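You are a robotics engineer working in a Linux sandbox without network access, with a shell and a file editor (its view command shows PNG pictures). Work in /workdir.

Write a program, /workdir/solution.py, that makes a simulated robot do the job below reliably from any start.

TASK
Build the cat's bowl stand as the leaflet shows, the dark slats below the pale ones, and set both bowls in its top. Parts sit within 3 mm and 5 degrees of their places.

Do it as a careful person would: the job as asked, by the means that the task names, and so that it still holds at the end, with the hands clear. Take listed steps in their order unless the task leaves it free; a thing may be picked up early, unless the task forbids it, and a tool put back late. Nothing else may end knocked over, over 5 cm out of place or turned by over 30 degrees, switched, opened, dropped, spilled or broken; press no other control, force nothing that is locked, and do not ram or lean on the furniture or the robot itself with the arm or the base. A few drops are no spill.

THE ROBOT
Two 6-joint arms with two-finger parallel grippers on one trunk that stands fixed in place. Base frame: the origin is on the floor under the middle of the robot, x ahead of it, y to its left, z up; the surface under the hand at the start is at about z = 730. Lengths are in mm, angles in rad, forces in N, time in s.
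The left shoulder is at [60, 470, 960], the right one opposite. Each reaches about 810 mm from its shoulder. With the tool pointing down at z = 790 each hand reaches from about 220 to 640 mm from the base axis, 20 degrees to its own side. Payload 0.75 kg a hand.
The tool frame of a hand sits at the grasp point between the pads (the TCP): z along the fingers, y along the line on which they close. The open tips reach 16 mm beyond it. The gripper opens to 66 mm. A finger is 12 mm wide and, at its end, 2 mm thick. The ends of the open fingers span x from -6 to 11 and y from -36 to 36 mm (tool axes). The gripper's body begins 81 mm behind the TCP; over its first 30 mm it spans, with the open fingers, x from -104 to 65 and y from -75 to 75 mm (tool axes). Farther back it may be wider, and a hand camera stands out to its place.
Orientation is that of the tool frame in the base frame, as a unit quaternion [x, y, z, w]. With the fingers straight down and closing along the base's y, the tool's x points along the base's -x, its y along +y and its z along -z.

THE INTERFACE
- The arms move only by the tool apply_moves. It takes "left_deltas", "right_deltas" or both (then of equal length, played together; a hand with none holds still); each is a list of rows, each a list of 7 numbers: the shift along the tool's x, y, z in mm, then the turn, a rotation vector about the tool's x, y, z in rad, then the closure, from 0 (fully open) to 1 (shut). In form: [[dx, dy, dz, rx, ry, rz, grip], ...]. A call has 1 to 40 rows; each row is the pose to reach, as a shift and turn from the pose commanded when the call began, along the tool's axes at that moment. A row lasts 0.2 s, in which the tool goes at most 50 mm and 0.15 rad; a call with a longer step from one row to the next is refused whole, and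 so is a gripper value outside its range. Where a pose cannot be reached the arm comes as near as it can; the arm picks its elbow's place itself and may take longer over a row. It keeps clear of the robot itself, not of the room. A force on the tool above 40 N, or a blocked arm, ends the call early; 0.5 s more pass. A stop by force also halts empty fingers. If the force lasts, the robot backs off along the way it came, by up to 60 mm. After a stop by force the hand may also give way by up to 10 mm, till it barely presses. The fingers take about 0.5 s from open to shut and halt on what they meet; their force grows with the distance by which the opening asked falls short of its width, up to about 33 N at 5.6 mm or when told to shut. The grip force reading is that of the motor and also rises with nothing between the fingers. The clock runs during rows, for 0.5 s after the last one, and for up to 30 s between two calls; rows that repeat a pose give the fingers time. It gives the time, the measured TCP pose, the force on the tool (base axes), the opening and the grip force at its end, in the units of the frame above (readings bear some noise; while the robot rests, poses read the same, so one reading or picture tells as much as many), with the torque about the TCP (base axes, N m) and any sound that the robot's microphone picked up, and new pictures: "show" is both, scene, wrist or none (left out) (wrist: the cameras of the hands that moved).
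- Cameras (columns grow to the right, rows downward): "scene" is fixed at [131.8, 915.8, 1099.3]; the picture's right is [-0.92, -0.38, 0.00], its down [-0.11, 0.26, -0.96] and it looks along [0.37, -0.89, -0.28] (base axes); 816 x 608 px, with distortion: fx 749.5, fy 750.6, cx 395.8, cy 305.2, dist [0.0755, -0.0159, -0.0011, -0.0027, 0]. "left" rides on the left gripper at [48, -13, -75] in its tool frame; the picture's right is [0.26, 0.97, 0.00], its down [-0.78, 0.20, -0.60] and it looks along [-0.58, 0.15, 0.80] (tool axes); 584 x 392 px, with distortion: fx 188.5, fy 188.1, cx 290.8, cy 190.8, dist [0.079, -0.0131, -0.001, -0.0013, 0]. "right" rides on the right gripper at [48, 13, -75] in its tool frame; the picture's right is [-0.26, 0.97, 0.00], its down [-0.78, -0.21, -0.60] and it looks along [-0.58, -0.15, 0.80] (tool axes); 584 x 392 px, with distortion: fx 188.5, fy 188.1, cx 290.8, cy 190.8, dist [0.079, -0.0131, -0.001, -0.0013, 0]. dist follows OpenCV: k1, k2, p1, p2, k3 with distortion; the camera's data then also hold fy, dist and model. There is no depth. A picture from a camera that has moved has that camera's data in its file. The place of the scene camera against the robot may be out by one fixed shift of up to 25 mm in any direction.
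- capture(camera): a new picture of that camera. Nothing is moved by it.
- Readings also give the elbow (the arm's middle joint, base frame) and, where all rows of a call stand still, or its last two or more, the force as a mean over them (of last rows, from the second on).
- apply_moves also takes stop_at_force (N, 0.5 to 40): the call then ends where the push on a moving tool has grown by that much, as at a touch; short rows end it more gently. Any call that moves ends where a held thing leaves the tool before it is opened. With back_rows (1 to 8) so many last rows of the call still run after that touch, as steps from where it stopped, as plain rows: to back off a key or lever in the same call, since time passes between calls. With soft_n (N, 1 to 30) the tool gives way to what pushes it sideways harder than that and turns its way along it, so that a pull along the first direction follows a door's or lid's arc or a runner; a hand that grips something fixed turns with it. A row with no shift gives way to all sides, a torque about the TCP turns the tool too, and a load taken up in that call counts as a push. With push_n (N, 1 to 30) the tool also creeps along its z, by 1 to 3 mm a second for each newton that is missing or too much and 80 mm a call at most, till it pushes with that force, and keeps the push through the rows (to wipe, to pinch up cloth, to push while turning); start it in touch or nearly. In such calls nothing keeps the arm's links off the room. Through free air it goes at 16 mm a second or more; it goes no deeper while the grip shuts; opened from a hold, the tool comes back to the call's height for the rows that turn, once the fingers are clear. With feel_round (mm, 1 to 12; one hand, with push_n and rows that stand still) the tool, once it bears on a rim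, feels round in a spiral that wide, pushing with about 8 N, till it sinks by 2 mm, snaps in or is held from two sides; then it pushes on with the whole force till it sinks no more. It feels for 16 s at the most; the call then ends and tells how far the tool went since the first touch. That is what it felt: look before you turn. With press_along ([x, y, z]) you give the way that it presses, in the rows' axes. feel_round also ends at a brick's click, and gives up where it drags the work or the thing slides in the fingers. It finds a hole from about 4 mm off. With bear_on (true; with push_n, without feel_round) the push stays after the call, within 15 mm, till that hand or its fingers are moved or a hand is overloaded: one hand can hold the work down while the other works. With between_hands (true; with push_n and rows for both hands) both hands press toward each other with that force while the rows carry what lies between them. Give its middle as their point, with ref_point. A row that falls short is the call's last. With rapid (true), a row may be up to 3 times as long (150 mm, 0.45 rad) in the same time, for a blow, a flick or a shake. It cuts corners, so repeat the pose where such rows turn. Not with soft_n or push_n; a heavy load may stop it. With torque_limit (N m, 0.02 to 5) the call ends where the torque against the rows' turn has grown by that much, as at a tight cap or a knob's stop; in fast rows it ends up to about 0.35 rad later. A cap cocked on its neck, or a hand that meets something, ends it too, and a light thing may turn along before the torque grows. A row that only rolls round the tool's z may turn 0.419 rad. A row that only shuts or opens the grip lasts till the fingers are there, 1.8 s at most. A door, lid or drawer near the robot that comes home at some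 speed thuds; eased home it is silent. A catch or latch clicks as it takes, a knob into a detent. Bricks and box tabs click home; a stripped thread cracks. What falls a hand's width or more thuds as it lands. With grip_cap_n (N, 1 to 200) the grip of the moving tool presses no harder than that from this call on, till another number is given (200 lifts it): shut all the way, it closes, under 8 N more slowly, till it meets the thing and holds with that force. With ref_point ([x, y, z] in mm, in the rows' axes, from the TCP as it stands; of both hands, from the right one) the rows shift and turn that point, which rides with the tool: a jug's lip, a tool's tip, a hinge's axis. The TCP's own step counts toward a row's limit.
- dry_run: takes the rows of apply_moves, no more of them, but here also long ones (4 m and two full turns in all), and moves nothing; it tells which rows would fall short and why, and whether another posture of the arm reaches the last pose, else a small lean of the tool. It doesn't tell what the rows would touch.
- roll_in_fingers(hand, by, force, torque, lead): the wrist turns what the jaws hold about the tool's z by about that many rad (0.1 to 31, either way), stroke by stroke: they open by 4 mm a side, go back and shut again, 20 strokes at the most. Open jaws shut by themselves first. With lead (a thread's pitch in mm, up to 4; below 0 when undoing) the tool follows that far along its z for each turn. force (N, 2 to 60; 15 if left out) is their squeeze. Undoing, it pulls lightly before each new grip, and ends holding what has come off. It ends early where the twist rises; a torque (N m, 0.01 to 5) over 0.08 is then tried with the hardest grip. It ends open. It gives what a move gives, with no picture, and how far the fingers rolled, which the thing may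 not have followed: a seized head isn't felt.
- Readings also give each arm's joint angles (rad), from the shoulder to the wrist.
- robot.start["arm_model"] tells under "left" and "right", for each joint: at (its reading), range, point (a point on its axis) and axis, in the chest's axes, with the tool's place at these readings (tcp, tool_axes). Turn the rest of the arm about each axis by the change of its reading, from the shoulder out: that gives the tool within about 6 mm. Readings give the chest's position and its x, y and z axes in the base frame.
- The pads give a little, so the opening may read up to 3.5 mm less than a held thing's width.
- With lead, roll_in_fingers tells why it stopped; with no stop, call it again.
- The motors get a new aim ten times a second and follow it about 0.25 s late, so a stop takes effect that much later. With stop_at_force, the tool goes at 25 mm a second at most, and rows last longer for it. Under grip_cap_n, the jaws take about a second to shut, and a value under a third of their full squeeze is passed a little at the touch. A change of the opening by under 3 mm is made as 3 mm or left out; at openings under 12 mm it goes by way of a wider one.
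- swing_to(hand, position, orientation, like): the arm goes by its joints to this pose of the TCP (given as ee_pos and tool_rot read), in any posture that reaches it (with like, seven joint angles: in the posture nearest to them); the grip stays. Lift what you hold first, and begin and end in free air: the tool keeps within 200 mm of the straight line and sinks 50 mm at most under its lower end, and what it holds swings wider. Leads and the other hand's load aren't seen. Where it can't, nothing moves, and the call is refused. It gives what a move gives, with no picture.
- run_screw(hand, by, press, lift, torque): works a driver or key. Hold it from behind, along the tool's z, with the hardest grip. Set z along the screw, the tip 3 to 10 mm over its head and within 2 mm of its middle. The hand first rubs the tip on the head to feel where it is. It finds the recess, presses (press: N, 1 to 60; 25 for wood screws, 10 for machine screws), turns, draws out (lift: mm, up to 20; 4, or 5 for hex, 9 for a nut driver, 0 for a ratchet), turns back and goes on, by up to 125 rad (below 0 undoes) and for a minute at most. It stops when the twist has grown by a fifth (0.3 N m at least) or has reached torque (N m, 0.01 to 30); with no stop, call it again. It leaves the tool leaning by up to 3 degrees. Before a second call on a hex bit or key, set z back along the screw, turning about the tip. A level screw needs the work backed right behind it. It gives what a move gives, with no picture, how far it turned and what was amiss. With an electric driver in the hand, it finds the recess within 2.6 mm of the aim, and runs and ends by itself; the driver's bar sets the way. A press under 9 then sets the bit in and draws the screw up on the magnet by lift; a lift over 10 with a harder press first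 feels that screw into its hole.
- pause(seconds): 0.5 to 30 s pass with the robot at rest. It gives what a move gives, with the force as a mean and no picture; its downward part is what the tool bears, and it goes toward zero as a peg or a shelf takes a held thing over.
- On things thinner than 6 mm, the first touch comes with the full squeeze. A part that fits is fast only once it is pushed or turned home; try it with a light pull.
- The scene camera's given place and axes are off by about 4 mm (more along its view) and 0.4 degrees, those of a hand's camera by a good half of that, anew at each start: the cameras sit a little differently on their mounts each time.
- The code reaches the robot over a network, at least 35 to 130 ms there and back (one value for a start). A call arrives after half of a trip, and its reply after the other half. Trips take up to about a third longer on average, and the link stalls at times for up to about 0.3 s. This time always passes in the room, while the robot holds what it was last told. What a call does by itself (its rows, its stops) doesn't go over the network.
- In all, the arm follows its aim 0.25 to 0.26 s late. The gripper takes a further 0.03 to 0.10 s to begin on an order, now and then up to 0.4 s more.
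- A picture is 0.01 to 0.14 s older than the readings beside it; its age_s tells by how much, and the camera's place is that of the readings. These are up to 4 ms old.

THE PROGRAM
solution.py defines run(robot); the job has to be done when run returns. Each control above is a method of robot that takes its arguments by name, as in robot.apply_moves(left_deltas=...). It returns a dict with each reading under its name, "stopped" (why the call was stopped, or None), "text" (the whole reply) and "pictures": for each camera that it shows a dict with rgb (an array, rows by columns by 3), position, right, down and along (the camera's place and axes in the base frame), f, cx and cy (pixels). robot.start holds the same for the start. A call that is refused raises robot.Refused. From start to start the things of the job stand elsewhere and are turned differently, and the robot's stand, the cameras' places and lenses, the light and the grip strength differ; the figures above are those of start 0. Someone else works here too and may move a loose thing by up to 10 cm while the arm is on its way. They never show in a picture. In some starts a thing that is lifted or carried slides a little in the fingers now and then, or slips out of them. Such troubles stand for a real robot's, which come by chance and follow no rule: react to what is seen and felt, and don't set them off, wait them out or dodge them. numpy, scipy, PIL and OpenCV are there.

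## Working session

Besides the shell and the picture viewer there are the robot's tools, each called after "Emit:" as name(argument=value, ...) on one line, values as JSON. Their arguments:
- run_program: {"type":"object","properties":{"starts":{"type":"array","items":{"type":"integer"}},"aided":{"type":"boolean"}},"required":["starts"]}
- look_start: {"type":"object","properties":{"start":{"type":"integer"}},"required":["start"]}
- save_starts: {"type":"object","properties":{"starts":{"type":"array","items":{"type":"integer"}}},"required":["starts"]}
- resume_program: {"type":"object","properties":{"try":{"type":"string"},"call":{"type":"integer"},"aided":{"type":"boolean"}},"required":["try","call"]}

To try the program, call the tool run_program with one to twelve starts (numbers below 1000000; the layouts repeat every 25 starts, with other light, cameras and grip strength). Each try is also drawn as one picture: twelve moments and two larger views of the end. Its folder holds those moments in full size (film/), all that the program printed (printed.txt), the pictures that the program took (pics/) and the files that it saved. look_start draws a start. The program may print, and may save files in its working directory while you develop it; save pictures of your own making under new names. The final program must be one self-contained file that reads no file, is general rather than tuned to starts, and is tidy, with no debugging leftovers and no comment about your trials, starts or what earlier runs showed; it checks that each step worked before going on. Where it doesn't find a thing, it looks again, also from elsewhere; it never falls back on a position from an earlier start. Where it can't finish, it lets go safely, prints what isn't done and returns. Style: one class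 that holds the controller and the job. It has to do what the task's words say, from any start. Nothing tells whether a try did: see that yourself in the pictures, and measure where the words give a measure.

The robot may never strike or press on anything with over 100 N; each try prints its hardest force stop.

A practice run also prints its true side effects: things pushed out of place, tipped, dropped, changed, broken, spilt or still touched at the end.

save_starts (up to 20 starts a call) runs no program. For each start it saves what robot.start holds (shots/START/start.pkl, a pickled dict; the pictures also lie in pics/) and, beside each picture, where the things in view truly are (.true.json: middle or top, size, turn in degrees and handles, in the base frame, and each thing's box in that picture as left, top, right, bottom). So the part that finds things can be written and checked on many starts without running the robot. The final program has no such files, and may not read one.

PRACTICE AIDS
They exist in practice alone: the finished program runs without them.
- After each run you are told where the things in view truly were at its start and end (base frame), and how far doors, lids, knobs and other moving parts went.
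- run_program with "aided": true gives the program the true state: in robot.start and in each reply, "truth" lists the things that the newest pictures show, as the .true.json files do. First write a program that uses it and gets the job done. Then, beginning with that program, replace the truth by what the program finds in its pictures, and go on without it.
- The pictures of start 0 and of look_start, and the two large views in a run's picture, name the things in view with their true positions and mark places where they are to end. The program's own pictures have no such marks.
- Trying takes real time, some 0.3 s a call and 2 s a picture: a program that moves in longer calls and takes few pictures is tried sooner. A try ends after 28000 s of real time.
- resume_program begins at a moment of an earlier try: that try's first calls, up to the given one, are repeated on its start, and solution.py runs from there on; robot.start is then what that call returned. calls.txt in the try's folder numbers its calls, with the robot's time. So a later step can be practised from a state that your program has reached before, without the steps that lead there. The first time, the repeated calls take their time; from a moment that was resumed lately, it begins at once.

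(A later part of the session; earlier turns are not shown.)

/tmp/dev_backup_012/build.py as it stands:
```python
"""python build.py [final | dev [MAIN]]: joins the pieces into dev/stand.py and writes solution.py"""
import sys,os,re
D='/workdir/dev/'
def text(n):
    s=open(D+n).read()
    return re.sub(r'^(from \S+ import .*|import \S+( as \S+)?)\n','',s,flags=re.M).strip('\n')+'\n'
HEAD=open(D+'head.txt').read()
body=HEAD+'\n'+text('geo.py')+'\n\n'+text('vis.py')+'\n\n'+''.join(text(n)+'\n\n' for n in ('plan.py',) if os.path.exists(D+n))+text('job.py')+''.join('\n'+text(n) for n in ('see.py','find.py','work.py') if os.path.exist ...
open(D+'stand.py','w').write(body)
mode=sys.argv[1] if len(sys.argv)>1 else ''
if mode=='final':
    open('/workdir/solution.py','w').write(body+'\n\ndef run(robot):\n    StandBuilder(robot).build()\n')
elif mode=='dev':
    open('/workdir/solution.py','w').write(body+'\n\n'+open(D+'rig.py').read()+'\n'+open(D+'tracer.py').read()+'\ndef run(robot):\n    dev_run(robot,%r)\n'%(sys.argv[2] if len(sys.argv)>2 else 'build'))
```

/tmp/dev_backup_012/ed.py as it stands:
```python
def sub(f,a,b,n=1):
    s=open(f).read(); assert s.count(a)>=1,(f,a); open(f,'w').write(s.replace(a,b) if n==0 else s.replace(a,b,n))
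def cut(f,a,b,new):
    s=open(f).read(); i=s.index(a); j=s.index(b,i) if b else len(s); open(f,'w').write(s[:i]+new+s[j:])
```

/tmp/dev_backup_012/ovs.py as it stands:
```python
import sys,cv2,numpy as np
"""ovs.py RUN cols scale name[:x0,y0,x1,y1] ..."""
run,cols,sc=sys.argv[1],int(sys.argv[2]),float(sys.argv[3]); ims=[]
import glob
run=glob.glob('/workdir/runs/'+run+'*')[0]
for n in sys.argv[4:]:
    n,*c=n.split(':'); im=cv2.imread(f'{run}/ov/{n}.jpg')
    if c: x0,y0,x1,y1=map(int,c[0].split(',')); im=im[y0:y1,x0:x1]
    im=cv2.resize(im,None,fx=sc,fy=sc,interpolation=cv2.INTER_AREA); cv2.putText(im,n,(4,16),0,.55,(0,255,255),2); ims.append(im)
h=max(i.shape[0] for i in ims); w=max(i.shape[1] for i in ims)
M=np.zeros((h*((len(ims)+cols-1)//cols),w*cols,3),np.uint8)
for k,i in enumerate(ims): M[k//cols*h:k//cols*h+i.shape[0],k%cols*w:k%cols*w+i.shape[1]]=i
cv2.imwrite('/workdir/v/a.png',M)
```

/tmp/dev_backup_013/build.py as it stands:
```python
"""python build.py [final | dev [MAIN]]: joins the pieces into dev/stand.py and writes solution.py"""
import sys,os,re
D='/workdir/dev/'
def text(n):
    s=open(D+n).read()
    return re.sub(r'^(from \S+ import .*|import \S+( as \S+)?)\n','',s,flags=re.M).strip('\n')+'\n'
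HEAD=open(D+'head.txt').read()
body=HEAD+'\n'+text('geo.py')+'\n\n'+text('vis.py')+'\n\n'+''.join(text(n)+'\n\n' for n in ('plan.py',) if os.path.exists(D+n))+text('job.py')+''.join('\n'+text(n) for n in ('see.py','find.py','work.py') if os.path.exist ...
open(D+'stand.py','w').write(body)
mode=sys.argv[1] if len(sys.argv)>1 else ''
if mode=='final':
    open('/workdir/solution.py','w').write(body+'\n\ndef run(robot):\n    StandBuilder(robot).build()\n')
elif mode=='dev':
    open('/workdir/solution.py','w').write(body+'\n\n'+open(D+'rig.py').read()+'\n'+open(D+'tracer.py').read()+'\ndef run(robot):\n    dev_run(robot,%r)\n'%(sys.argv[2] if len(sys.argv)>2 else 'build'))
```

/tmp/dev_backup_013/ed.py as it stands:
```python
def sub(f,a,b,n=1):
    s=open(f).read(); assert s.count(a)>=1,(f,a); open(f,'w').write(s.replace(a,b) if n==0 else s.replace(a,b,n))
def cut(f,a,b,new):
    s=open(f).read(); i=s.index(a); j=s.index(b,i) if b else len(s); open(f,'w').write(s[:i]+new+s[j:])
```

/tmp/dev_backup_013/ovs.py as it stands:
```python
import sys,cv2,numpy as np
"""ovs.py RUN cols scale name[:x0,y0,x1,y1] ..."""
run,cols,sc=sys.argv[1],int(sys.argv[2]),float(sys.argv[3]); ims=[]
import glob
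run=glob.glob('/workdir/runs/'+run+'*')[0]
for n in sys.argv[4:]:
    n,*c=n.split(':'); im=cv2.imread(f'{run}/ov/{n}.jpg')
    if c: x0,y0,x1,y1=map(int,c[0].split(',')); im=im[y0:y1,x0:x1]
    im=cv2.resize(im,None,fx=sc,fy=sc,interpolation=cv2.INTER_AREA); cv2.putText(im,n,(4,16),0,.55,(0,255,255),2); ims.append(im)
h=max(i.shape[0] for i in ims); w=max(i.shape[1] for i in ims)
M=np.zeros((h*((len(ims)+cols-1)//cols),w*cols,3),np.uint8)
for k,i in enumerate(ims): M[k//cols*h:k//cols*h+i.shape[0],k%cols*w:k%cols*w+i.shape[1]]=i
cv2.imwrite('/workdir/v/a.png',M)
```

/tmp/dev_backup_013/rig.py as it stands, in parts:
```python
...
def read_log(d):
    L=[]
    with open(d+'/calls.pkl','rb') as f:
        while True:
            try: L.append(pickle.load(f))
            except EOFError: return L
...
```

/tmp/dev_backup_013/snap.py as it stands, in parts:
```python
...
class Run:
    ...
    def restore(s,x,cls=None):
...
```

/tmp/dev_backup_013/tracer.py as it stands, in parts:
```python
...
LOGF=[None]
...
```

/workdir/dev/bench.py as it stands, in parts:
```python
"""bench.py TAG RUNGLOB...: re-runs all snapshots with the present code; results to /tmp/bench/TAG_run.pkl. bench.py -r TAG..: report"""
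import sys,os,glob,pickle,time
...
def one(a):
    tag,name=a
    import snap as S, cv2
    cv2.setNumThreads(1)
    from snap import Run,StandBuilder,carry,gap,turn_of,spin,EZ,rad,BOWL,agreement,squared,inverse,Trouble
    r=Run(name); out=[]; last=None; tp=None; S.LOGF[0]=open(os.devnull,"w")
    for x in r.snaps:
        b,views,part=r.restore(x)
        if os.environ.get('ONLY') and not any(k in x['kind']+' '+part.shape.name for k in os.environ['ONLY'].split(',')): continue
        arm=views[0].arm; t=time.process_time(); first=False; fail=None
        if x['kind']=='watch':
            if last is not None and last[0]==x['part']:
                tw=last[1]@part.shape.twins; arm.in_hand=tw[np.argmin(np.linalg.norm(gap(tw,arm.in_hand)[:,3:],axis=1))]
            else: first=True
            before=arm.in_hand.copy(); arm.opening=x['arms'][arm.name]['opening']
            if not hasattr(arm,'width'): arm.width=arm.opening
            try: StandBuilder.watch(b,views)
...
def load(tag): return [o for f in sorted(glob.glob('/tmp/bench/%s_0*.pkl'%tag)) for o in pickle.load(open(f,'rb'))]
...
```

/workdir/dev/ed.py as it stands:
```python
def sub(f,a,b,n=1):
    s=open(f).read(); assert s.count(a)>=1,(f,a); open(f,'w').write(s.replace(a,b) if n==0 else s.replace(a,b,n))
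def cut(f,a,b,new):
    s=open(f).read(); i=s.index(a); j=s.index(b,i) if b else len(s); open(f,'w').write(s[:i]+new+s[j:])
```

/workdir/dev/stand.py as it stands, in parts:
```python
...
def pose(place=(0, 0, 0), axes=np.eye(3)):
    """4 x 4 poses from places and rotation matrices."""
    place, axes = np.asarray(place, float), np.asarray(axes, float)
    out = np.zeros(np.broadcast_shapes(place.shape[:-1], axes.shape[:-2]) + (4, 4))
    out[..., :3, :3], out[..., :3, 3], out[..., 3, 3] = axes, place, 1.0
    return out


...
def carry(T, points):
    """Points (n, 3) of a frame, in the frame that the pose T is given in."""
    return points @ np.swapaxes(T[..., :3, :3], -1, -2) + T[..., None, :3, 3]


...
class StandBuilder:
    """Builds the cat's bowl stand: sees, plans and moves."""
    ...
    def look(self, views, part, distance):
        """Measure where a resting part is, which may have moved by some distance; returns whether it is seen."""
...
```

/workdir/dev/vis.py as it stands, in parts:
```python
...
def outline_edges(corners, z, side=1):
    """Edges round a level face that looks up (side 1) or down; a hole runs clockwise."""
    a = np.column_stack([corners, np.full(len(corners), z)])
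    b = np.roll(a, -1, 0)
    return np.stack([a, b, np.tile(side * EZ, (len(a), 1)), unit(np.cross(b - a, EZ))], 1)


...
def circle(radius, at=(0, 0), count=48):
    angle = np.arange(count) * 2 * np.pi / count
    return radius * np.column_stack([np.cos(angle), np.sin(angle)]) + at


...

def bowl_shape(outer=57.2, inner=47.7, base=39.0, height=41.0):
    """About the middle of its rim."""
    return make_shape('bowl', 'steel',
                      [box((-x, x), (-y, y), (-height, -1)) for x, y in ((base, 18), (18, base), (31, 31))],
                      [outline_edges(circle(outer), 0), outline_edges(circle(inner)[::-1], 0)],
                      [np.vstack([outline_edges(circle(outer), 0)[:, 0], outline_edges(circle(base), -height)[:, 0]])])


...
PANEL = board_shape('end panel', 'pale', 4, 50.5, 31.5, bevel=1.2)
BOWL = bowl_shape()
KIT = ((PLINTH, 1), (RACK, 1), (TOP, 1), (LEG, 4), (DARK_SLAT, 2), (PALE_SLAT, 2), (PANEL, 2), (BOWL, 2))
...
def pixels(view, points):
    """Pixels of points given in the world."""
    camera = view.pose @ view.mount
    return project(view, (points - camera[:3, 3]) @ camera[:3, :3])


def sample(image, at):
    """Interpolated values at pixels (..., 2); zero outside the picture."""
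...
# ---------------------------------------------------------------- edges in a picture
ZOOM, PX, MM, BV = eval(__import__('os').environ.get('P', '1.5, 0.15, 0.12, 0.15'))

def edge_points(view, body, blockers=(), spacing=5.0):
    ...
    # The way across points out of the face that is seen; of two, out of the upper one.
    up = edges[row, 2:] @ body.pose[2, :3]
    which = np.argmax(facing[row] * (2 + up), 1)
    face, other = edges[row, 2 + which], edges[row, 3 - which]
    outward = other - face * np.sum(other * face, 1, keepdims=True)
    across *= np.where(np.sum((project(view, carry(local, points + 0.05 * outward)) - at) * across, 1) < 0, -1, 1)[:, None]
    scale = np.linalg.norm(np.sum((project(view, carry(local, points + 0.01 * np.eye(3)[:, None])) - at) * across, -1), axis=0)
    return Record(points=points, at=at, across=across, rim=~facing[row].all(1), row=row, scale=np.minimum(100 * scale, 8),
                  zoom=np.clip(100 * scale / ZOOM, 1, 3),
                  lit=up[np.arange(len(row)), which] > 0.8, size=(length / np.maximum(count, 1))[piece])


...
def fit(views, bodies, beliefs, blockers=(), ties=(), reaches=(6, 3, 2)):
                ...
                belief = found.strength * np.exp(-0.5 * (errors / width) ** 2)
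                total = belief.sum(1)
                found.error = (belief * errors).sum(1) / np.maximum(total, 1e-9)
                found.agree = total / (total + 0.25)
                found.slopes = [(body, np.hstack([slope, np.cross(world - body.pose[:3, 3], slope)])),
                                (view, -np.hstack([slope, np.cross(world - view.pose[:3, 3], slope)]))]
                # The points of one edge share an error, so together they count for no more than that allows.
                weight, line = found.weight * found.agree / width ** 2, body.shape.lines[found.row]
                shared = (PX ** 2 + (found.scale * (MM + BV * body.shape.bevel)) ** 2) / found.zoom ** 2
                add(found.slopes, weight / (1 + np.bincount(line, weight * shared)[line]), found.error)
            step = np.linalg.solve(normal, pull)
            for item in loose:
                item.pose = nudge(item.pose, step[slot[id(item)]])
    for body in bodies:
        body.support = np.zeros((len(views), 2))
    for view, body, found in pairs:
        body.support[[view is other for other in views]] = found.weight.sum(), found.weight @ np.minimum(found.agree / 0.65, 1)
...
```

```bash
cd /workdir/dev; python - <<'E'
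from ed import *
sub('bench.py',"for k in os.environ['ONLY'].split(',')): continue","for k in os.environ['ONLY'].split(',')): last=None; continue")
E
export ONLY='watch leg,watch dark,watch pale,watch end'; P='1.5,0.25,0.22,0.2' python bench.py b 013;  P='1.0,0.15,0.12,0.15' python bench.py c 013; python bench.py -r a b c | grep -E '^watch (leg|dark|pale|end)'; awk -F'[# ]' '$2>=520 && $2<=545' ../runs/013_start29/trace.txt | cut -c1-170; python ovs.py 013_start29 2 0.7 531r 533r
```

```text
watch leg       a    n=146 d=[0.6  0.77 0.84] >1.6:10 tilt 0.94 yaw 0.54 ag 0.77 cpu 0.46 ch [0.48 0.12 0.59] [0.21 0.68 0.2 ] sq [0.65 0.41]
watch leg       b    n=146 d=[0.59 0.75 0.89] >1.6: 8 tilt 0.93 yaw 0.44 ag 0.77 cpu 0.45 ch [0.55 0.11 0.65] [0.19 0.59 0.16] sq [0.55 0.37]
watch leg       c    n=146 d=[0.6  0.73 0.9 ] >1.6: 8 tilt 0.94 yaw 0.57 ag 0.79 cpu 0.46 ch [0.6  0.13 0.67] [0.22 0.74 0.22] sq [0.64 0.4 ]
watch dark slat a    n= 57 d=[0.55 0.82 0.68] >1.6: 4 tilt 0.50 yaw 0.30 ag 0.90 cpu 0.67 ch [1.   0.42 1.32] [0.23 1.34 0.22] sq [0.49 0.19]
watch dark slat b    n= 57 d=[0.55 0.54 0.6 ] >1.6: 1 tilt 0.44 yaw 0.29 ag 0.90 cpu 0.67 ch [1.01 0.39 1.28] [0.18 1.29 0.2 ] sq [0.38 0.18]
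watch dark slat c    n= 57 d=[0.57 0.8  0.65] >1.6: 3 tilt 0.51 yaw 0.29 ag 0.90 cpu 0.65 ch [0.96 0.4  1.2 ] [0.23 1.31 0.18] sq [0.39 0.2 ]
watch pale slat a    n= 82 d=[0.59 0.59 0.47] >1.6: 2 tilt 0.52 yaw 0.30 ag 0.77 cpu 0.67 ch [0.86 0.41 1.  ] [0.35 0.71 0.17] sq [0.5  0.18]
watch pale slat b    n= 82 d=[0.62 0.64 0.46] >1.6: 2 tilt 0.46 yaw 0.32 ag 0.77 cpu 0.67 ch [0.88 0.3  0.96] [0.2  0.78 0.13] sq [0.35 0.15]
watch pale slat c    n= 82 d=[0.66 0.59 0.65] >1.6: 3 tilt 0.55 yaw 0.33 ag 0.81 cpu 0.66 ch [0.87 0.52 1.02] [0.41 0.71 0.2 ] sq [0.51 0.2 ]
watch end panel a    n= 45 d=[0.8  0.51 0.51] >1.6: 3 tilt 0.50 yaw 0.38 ag 0.68 cpu 0.48 ch [0.66 0.17 0.95] [0.26 0.8  0.14] sq [0.3  0.15]
watch end panel b    n= 45 d=[0.78 0.48 0.49] >1.6: 3 tilt 0.48 yaw 0.35 ag 0.67 cpu 0.47 ch [0.64 0.13 0.92] [0.19 0.74 0.1 ] sq [0.22 0.12]
watch end panel c    n= 45 d=[0.8  0.51 0.51] >1.6: 4 tilt 0.51 yaw 0.40 ag 0.70 cpu 0.47 ch [0.67 0.17 0.95] [0.25 0.8  0.16] sq [0.28 0.18]
#521   look lrs 0.86 n=[292 206 225] [0.4 -0.0 -0.7|-0.0 0.2 -0.1] goal [0.3 -0.1 -0.7|-0.0 0.2 -0.1]
#521 PICK bowl [ 617. -306.  782.] right [-12. -46.  -8.] h0/l0 cost 2.7 open 22 for right bowl
#525   look rs 0.90 n=[124  79] [1.1 -1.5 -0.6|1.8 0.2 0.0]
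#527   low [-0.1 -0.5 -0.2|0.2 0.0 0.0] F1 
#528   down [0.2 -1.0 -0.5|0.3 0.0 -0.0] F2 
#529   shut 7.8
#531   GUESS merit was -8.6 [1.1 1.5 -10.2|-5.3 2.2 -1.3]
#531   watch r 0.81 n=[110] [-0.5 -4.7 8.8|4.1 -1.0 0.8] ERR[-0.3  1.3 -6.1]
#531 PUT right bowl [590.  13. 846.] h-29/l0
#534   watch rs 0.85 n=[111  14] [-0.2 -0.8 -1.6|0.7 0.8 0.5] goal [0.4 0.7 66.6|-0.0 0.9 0.1] ERR[-0.9  0.8 -3.8]
#535   low [0.8 0.9 0.4|0.1 0.0 -0.1] F1 h 46.4..46.5
#536   watch r 0.88 n=[111] [0.0 -0.2 -1.0|0.4 -0.0 0.1] goal [0.6 0.3 47.5|-0.1 0.2 -0.2] ERR[-0.5  0.3 -2.9]
#537   down [-0.2 0.4 -0.6|0.1 0.2 0.1] F1 h 31.2..31.6
#539   watch rs 0.87 n=[111  10] [0.0 -0.1 -0.5|0.2 0.1 -0.0] goal [-0.4 0.4 31.6|-0.2 0.4 0.2] ERR[-0.6  0.4 -2.9]
#540   down [0.4 -0.4 -0.2|-0.0 -0.1 -0.2] F1 h 17.0..17.1
```

View /workdir/v/a.png

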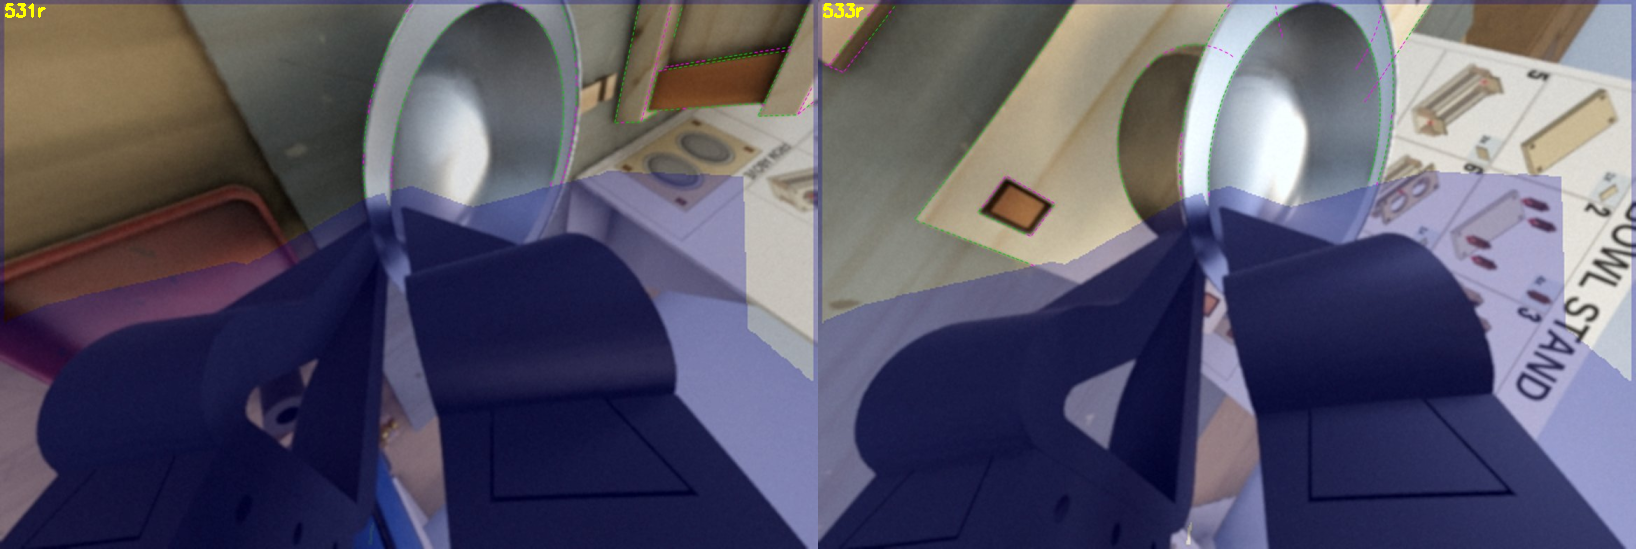

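```bash
cd /workdir/dev; python - <<'E'
from ed import *
sub('vis.py','''ZOOM, PX, MM, BV = eval(__import__('os').environ.get('P', '1.5, 0.15, 0.12, 0.15'))
''','')
sub('vis.py','np.clip(100 * scale / ZOOM, 1, 3)','np.clip(100 * scale / 1.5, 1, 3)')
sub('vis.py','(PX ** 2 + (found.scale * (MM + BV * body.shape.bevel)) ** 2)','(0.25 ** 2 + (found.scale * (0.22 + 0.2 * body.shape.bevel)) ** 2)')
E
python build.py; cat > t25.py <<'E'
from snap import *
import os
LOGF[0]=open(os.devnull,'w')
# radial profile of the bowl's rim from close views: fit inner circle only, then list edge radii
rows=[]
for name in ('013_start29','013_start31','013_start28'):
    r=Run(name)
    for x in r.snaps:
        if x['things'][x['part']][0]!='bowl' or x['kind']!='look': continue
        b,views,part=r.restore(x); StandBuilder.look(b,views,part,4)
        T=[t for v in views for t in v.truth if 'bowl'==t['name'][-4:]]
        t=min(T,key=lambda t:np.linalg.norm(np.array(t['centre'])-part.pose[:3,3]+b.plinth.pose[:3,3]-b.tp['centre']))
        print(name,x['n'],t, (part.pose[:3,3]-b.plinth.pose[:3,3]+b.tp['centre']+[0,0,1.5]-t['centre']).round(1))
        if len(rows)<6:
            v=views[0]; a=np.linspace(0,2*np.pi,360); rr=np.arange(40,66,.125)
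            P=np.stack([np.outer(rr,np.cos(a)),np.outer(rr,np.sin(a)),0*np.outer(rr,a)],-1)
            at=pixels(v,carry(part.pose,P.reshape(-1,3)).reshape(P.shape)); im=sample(v.rgb,at)*(sample(v.free,at)[...,None]*.5+.5)
            im[np.argmin(abs(rr-57.2)),::6]=(0,255,0); im[np.argmin(abs(rr-47.7)),::6]=(0,255,0)
            rows.append(cv2.resize(im,(720,208)))
cv2.imwrite('/workdir/v/a.png',np.vstack([np.hstack(rows[k:k+2]) for k in (0,2,4)])[...,::-1])
E
python t25.py | cut -c1-210
```

```text
Traceback (most recent call last):
  File "/workdir/dev/t25.py", line 12, in <module>
    t=min(T,key=lambda t:np.linalg.norm(np.array(t['centre'])-part.pose[:3,3]+b.plinth.pose[:3,3]-b.tp['centre']))
  File "/workdir/dev/t25.py", line 12, in <lambda>
    t=min(T,key=lambda t:np.linalg.norm(np.array(t['centre'])-part.pose[:3,3]+b.plinth.pose[:3,3]-b.tp['centre']))
                                                                                                  ~~~~^^^^^^^^^^
TypeError: 'NoneType' object is not subscriptable
```

View /workdir/v/a.png

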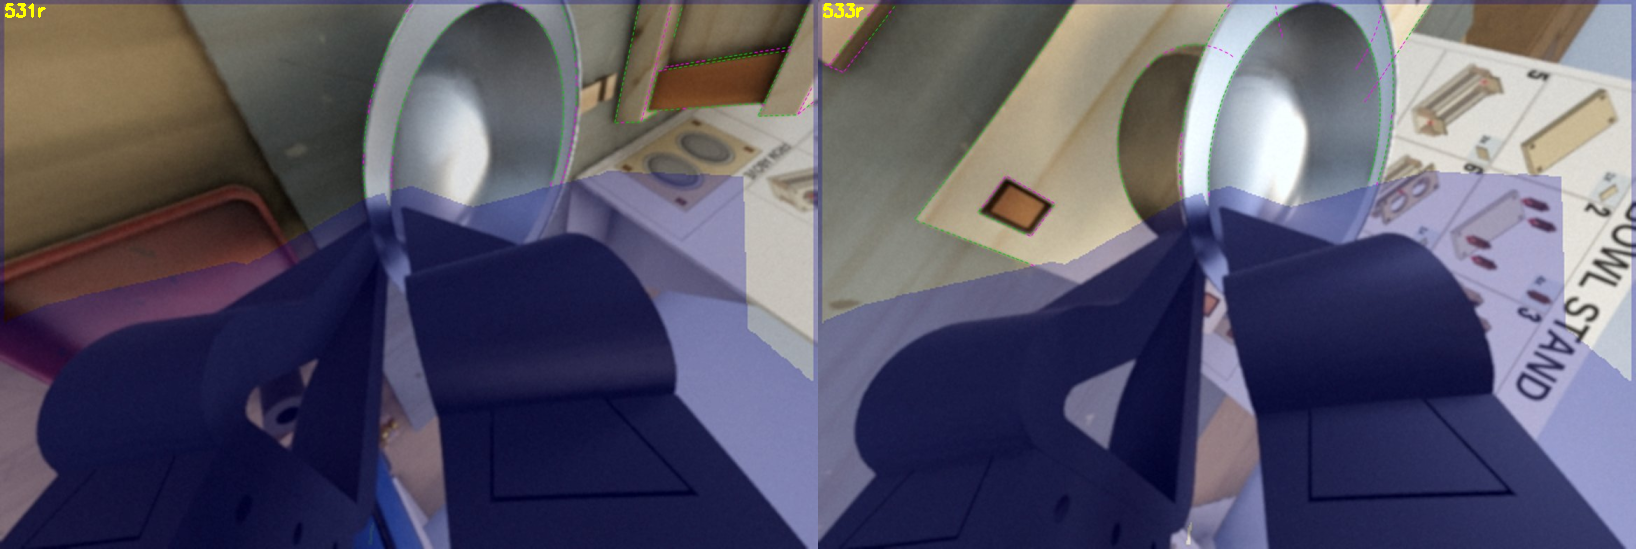

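```bash
cd /workdir/dev; sed -i 's/StandBuilder.look(b,views,part,4)/StandBuilder.look(b,views,part,4)\n        if not b.tp: continue/' t25.py; python t25.py | cut -c1-210
```

```text
013_start29 546 {'name': 'cat bowl', 'centre': [561.0, -5.0, 828.0], 'size': [117.0, 114.0, 43.0], 'yaw': -120.0, 'tilt': 0, 'foot_top_z': [806.0, 850.0]} [-0.8 -0.2 17.5]
013_start29 570 {'name': 'cat bowl', 'centre': [561.0, 128.0, 828.0], 'size': [117.0, 114.0, 43.0], 'yaw': 82.0, 'tilt': 0, 'foot_top_z': [806.0, 850.0]} [-0.9 -0.9 18. ]
013_start31 530 {'name': 'cat bowl', 'centre': [563.0, -3.0, 828.0], 'size': [117.0, 114.0, 43.0], 'yaw': -105.0, 'tilt': 0, 'foot_top_z': [806.0, 850.0]} [-2.5 -1.8 18.9]
013_start31 550 {'name': 'cat bowl', 'centre': [412.0, -13.0, 779.0], 'size': [117.0, 114.0, 43.0], 'yaw': -90.0, 'tilt': 0, 'foot_top_z': [758.0, 801.0]} [-2.  -0.1 17.8]
013_start31 563 {'name': 'cat bowl', 'centre': [412.0, -13.0, 779.0], 'size': [117.0, 114.0, 43.0], 'yaw': -90.0, 'tilt': 0, 'foot_top_z': [758.0, 801.0]} [-0.7 -0.  18.8]
013_start31 567 {'name': 'cat bowl', 'centre': [412.0, -13.0, 779.0], 'size': [117.0, 114.0, 43.0], 'yaw': -90.0, 'tilt': 0, 'foot_top_z': [758.0, 801.0]} [-1.2  1.2 18.3]
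013_start31 588 {'name': 'cat bowl', 'centre': [562.0, 128.0, 828.0], 'size': [117.0, 114.0, 43.0], 'yaw': -81.0, 'tilt': 0, 'foot_top_z': [806.0, 850.0]} [-1.3  0.2 17.9]
013_start28 459 {'name': 'cat bowl', 'centre': [562.0, -2.0, 828.0], 'size': [117.0, 114.0, 43.0], 'yaw': -135.0, 'tilt': 1, 'foot_top_z': [806.0, 850.0]} [ 0.  -2.  18.3]
013_start28 480 {'name': 'cat bowl', 'centre': [411.0, 132.0, 779.0], 'size': [117.0, 114.0, 43.0], 'yaw': -104.0, 'tilt': 0, 'foot_top_z': [758.0, 801.0]} [-2.2 -3.6 19.1]
013_start28 484 {'name': 'cat bowl', 'centre': [411.0, 132.0, 779.0], 'size': [117.0, 114.0, 43.0], 'yaw': -104.0, 'tilt': 0, 'foot_top_z': [758.0, 801.0]} [-1.7 -0.  18.4]
013_start28 505 {'name': 'cat bowl', 'centre': [559.0, 127.0, 828.0], 'size': [117.0, 114.0, 43.0], 'yaw': -104.0, 'tilt': 0, 'foot_top_z': [806.0, 850.0]} [-1.5  1.2 19.1][ WARN:0@11.133] global loadsave.cpp:1063 imwrite_ Unsupported depth image for selected encoder is fallbacked to CV_8U.
```

View /workdir/v/a.png

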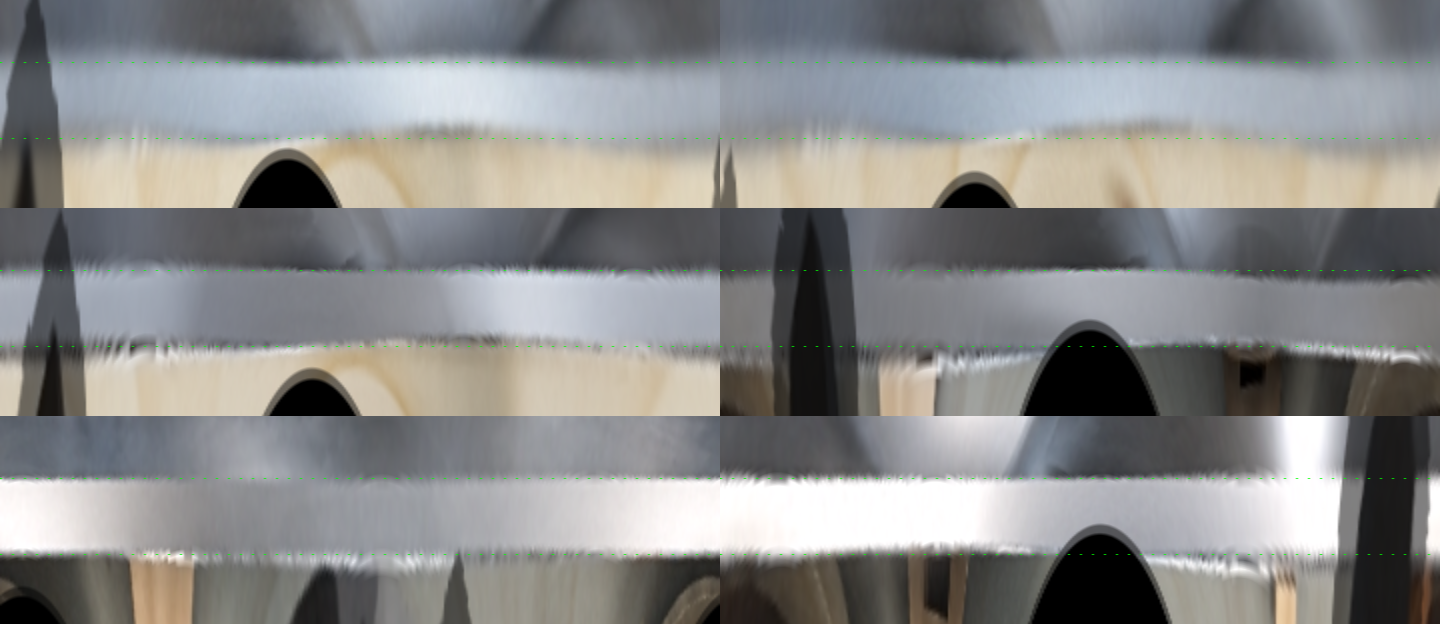

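```bash
cd /workdir/dev; python - <<'E'
from ed import *
sub('vis.py','''[outline_edges(circle(outer), 0), outline_edges(circle(inner)[::-1], 0)],''','''[outline_edges(circle(outer), 0), outline_edges(circle(outer), -flange, -1),
                       outline_edges(circle(inner)[::-1], 0)],''')
sub('vis.py','def bowl_shape(outer=57.2, inner=47.7, base=39.0, height=41.0):','def bowl_shape(outer=57.2, inner=47.7, flange=3.0, base=39.0, height=41.0):')
sub('vis.py','BOWL = bowl_shape()',"BOWL = bowl_shape(*eval(__import__('os').environ.get('P', '57.2, 47.7')))")
E
python build.py; cat > t26.py <<'E'
from bench import *
for t in sys.argv[1:]:
    O=load(t); s=t
    for k in('look','watch'):
        o=[x for x in O if x['kind']==k and x['part']=='bowl']; d=np.array([x['d'] for x in o])
        s+=' | %s xy %.2f z %.2f+-%.2f tilt %.2f ag %.2f'%(k,np.sqrt(np.mean(d[:,:2]**2)),d[:,2].mean(),d[:,2].std(),np.sqrt(np.mean([x['tilt']**2 for x in o])),np.mean([x['ag'] for x in o]))
    print(s)
E
export ONLY=bowl; for p in 57,47.7,3 56.5,47,3 56,46.5,3 56,47,2 55.5,46,3; do P=$p python bench.py w$p 013; python t26.py w$p; done
```

```text
w57,47.7,3 | look xy 1.29 z -0.84+-0.87 tilt 0.93 ag 0.81 | watch xy 2.65 z -4.04+-1.46 tilt 0.90 ag 0.77
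w56.5,47,3 | look xy 1.87 z 0.05+-0.97 tilt 1.28 ag 0.79 | watch xy 3.44 z -4.68+-1.37 tilt 1.10 ag 0.76
w56,46.5,3 | look xy 2.46 z 0.86+-1.13 tilt 1.54 ag 0.76 | watch xy 3.30 z -4.39+-1.91 tilt 1.38 ag 0.75
w56,47,2 | look xy 2.09 z 0.42+-0.94 tilt 1.22 ag 0.81 | watch xy 2.30 z -3.63+-1.24 tilt 0.99 ag 0.83
w55.5,46,3 | look xy 2.87 z 1.10+-1.68 tilt 2.14 ag 0.72 | watch xy 3.35 z -4.37+-1.63 tilt 1.49 ag 0.75
```

```bash
cd /workdir/dev; python - <<'E'
from ed import *
sub('vis.py','''[outline_edges(circle(outer), 0), outline_edges(circle(outer), -flange, -1),
                       outline_edges(circle(inner)[::-1], 0)],''','''[outline_edges(circle(outer), -flange), outline_edges(circle(inner)[::-1], 0)],''')
E
python build.py; export ONLY=bowl; for p in 57.2,47.7,0 57.2,47.7,1.2 57.2,47.2,-1 56.5,47,0 57,47,1.2; do P=$p python bench.py w$p 013; python t26.py w$p; done; python ovs.py 013_start31 2 1.2 539r:400,0,900,400 573l:250,0,750,400
```

```text
w57.2,47.7,0 | look xy 1.20 z -1.11+-0.68 tilt 0.93 ag 0.86 | watch xy 1.88 z -3.68+-1.17 tilt 0.82 ag 0.87
w57.2,47.7,1.2 | look xy 1.22 z -0.63+-0.88 tilt 0.80 ag 0.80 | watch xy 3.34 z -4.66+-2.34 tilt 1.40 ag 0.75
w57.2,47.2,-1 | look xy 1.44 z -0.99+-0.71 tilt 1.14 ag 0.85 | watch xy 1.78 z -3.30+-0.93 tilt 0.79 ag 0.87
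w56.5,47,0 | look xy 1.82 z -0.08+-0.79 tilt 1.33 ag 0.84 | watch xy 2.03 z -3.26+-1.43 tilt 0.96 ag 0.85
w57,47,1.2 | look xy 1.66 z 0.24+-0.89 tilt 1.04 ag 0.75 | watch xy 3.48 z -4.40+-2.36 tilt 1.29 ag 0.75
```

View /workdir/v/a.png

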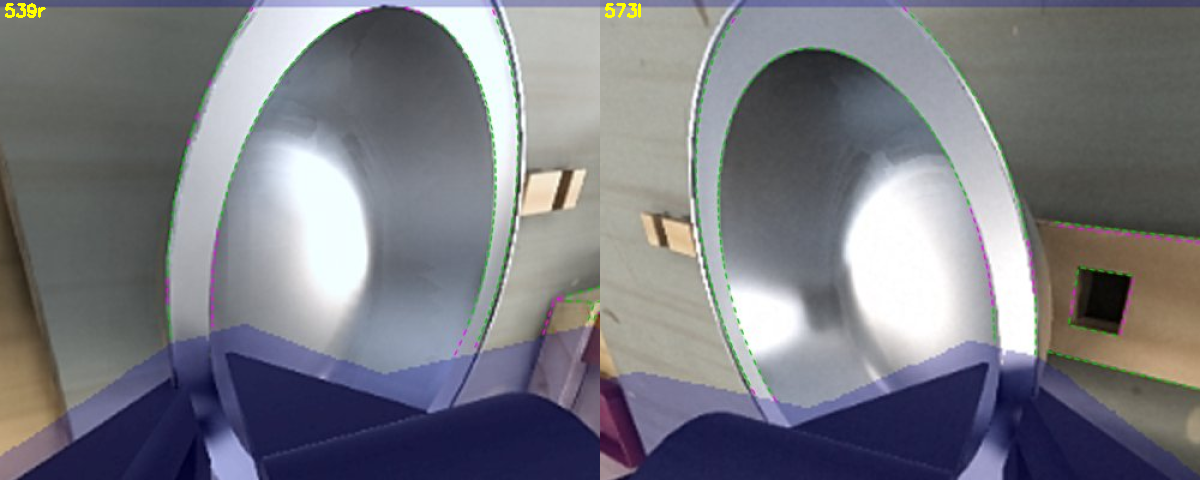

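```bash
cd /workdir/dev; export ONLY=bowl; for p in 57.2,47.7,-1 57.5,47.7,-1.8 57.8,48,-1 57.5,47.4,-1 57,47.4,-0.5; do P=$p python bench.py w$p 013; python t26.py w$p; done; python - <<'E'
from rig import *
import glob
for d in sorted(glob.glob('/workdir/runs/013_*')):
    L=read_log(d); seen={}
    for nm,k,r in L[-40:]:
        if isinstance(r,dict):
            for t in r.get('truth') or []:
                if t['name'] in('cat bowl','stand top','stand plinth'): seen[t['name'],t['centre'][1]>62 and t['name']=='cat bowl']=(t['centre'],t['yaw'])
    print(d[-7:],[v for k,v in sorted(seen.items())])
E
```

```text
w57.2,47.7,-1 | look xy 1.25 z -1.37+-0.65 tilt 0.83 ag 0.89 | watch xy 1.14 z -2.68+-0.61 tilt 0.65 ag 0.90
w57.5,47.7,-1.8 | look xy 1.19 z -1.52+-0.56 tilt 0.77 ag 0.89 | watch xy 1.36 z -2.45+-0.66 tilt 0.51 ag 0.90
w57.8,48,-1 | look xy 0.97 z -1.91+-0.54 tilt 0.66 ag 0.90 | watch xy 1.52 z -3.35+-0.82 tilt 0.68 ag 0.89
w57.5,47.4,-1 | look xy 1.26 z -1.27+-0.60 tilt 1.02 ag 0.85 | watch xy 2.02 z -3.72+-0.94 tilt 0.74 ag 0.87
w57,47.4,-0.5 | look xy 1.41 z -0.92+-0.69 tilt 1.06 ag 0.86 | watch xy 1.90 z -3.59+-0.90 tilt 0.89 ag 0.88
start25 [([562.0, -5.0, 828.0], -149.0), ([562.0, 128.0, 828.0], -37.0), ([560.0, 62.0, 753.0], -90.0), ([560.0, 62.0, 837.0], 90.0)]
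start26 [([609.0, -319.0, 763.0], 89.0), ([560.0, 62.0, 753.0], -90.0), ([520.0, 360.0, 768.0], 0.0)]
start28 [([562.0, -2.0, 828.0], -135.0), ([559.0, 127.0, 828.0], -104.0), ([560.0, 62.0, 753.0], -90.0), ([560.0, 62.0, 837.0], 90.0)]
start29 [([561.0, -5.0, 828.0], -120.0), ([561.0, 128.0, 828.0], 82.0), ([560.0, 62.0, 753.0], -90.0), ([560.0, 62.0, 837.0], 90.0)]
start30 [([511.0, -2.0, 828.0], -29.0), ([508.0, 129.0, 828.0], 31.0), ([509.0, 62.0, 753.0], -90.0), ([509.0, 63.0, 837.0], 90.0)]
start31 [([563.0, -3.0, 828.0], -105.0), ([562.0, 128.0, 828.0], -81.0), ([560.0, 62.0, 753.0], -90.0), ([561.0, 62.0, 837.0], 90.0)]
start32 [([590.0, -323.0, 763.0], -90.0), ([560.0, 62.0, 753.0], -90.0), ([520.0, 360.0, 768.0], 0.0)]
start33 [([590.0, -323.0, 763.0], -90.0), ([560.0, 62.0, 753.0], -90.0), ([531.0, 335.0, 768.0], -1.0)]
```

```bash
cd /workdir/dev; export ONLY=bowl; for p in 57.5,48,-2 57.2,47.9,-1.6 57.6,48.2,-2.6; do P=$p python bench.py w$p 013; python t26.py w$p; done; for s in 25 29 31; do grep -A12 'PUT right bowl' ../runs/013_start$s/trace.txt | cut -c1-150 | grep -E 'PUT|down|look' ; done
```

```text
w57.5,48,-2 | look xy 1.05 z -1.77+-0.51 tilt 0.68 ag 0.90 | watch xy 1.66 z -1.85+-0.93 tilt 0.52 ag 0.90
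w57.2,47.9,-1.6 | look xy 1.15 z -1.56+-0.54 tilt 0.72 ag 0.90 | watch xy 1.64 z -1.70+-0.79 tilt 0.40 ag 0.90
w57.6,48.2,-2.6 | look xy 0.94 z -2.14+-0.50 tilt 0.63 ag 0.89 | watch xy 1.78 z -1.50+-1.26 tilt 0.71 ag 0.84
#583 PUT right bowl [596. -10. 846.] h-59/l-1
#589   down [0.2 -0.4 0.6|0.0 -0.0 -0.1] F2 h 32.6..32.8
#592   down [0.3 0.6 0.5|-0.2 -0.0 -0.1] F2 h 17.3..17.5
#598   look rs 0.85 n=[118  33] [-0.1 -0.6 0.8|-0.1 -0.8 0.0] goal [-0.2 -0.5 0.8|-0.1 -0.8 0.1]
#601   look rs 0.92 n=[129   7] [-1.3 -3.1 -0.1|0.3 -0.2 -0.2]
#604   down [1.1 -0.7 0.8|-0.2 0.0 -0.2] F1 
#531 PUT right bowl [590.  13. 846.] h-29/l0
#537   down [-0.2 0.4 -0.6|0.1 0.2 0.1] F1 h 31.2..31.6
#540   down [0.4 -0.4 -0.2|-0.0 -0.1 -0.2] F1 h 17.0..17.1
#546   look rs 0.75 n=[116  38] [-0.0 -1.3 -0.9|1.0 -0.9 -0.1] goal [0.1 -1.2 -0.9|1.0 -0.9 -0.0]
#549   look rs 0.86 n=[126  90] [-0.6 -2.2 0.2|0.4 0.2 0.2]
#552   down [0.0 -1.3 -0.0|0.1 -0.2 0.1] F2 
#515 PUT right bowl [567.   7. 846.] h-14/l0
#521   down [1.5 -0.4 1.3|-0.1 -0.0 -0.3] F2 h 33.1..33.3
#524   down [0.7 0.8 1.3|0.1 -0.1 -0.1] F2 h 17.5..17.8
#530   look rs 0.87 n=[128  31] [0.7 -0.8 1.2|0.8 -0.0 -0.1] goal [0.7 -0.9 1.2|0.8 -0.0 -0.0] ERR[-2.5 -1.7 -0.4]
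#533   look rs 0.89 n=[126  33] [0.1 -3.2 -0.4|0.3 0.1 -0.2]
#536   down [0.1 -0.9 0.6|-0.0 -0.1 -0.2] F2 
```

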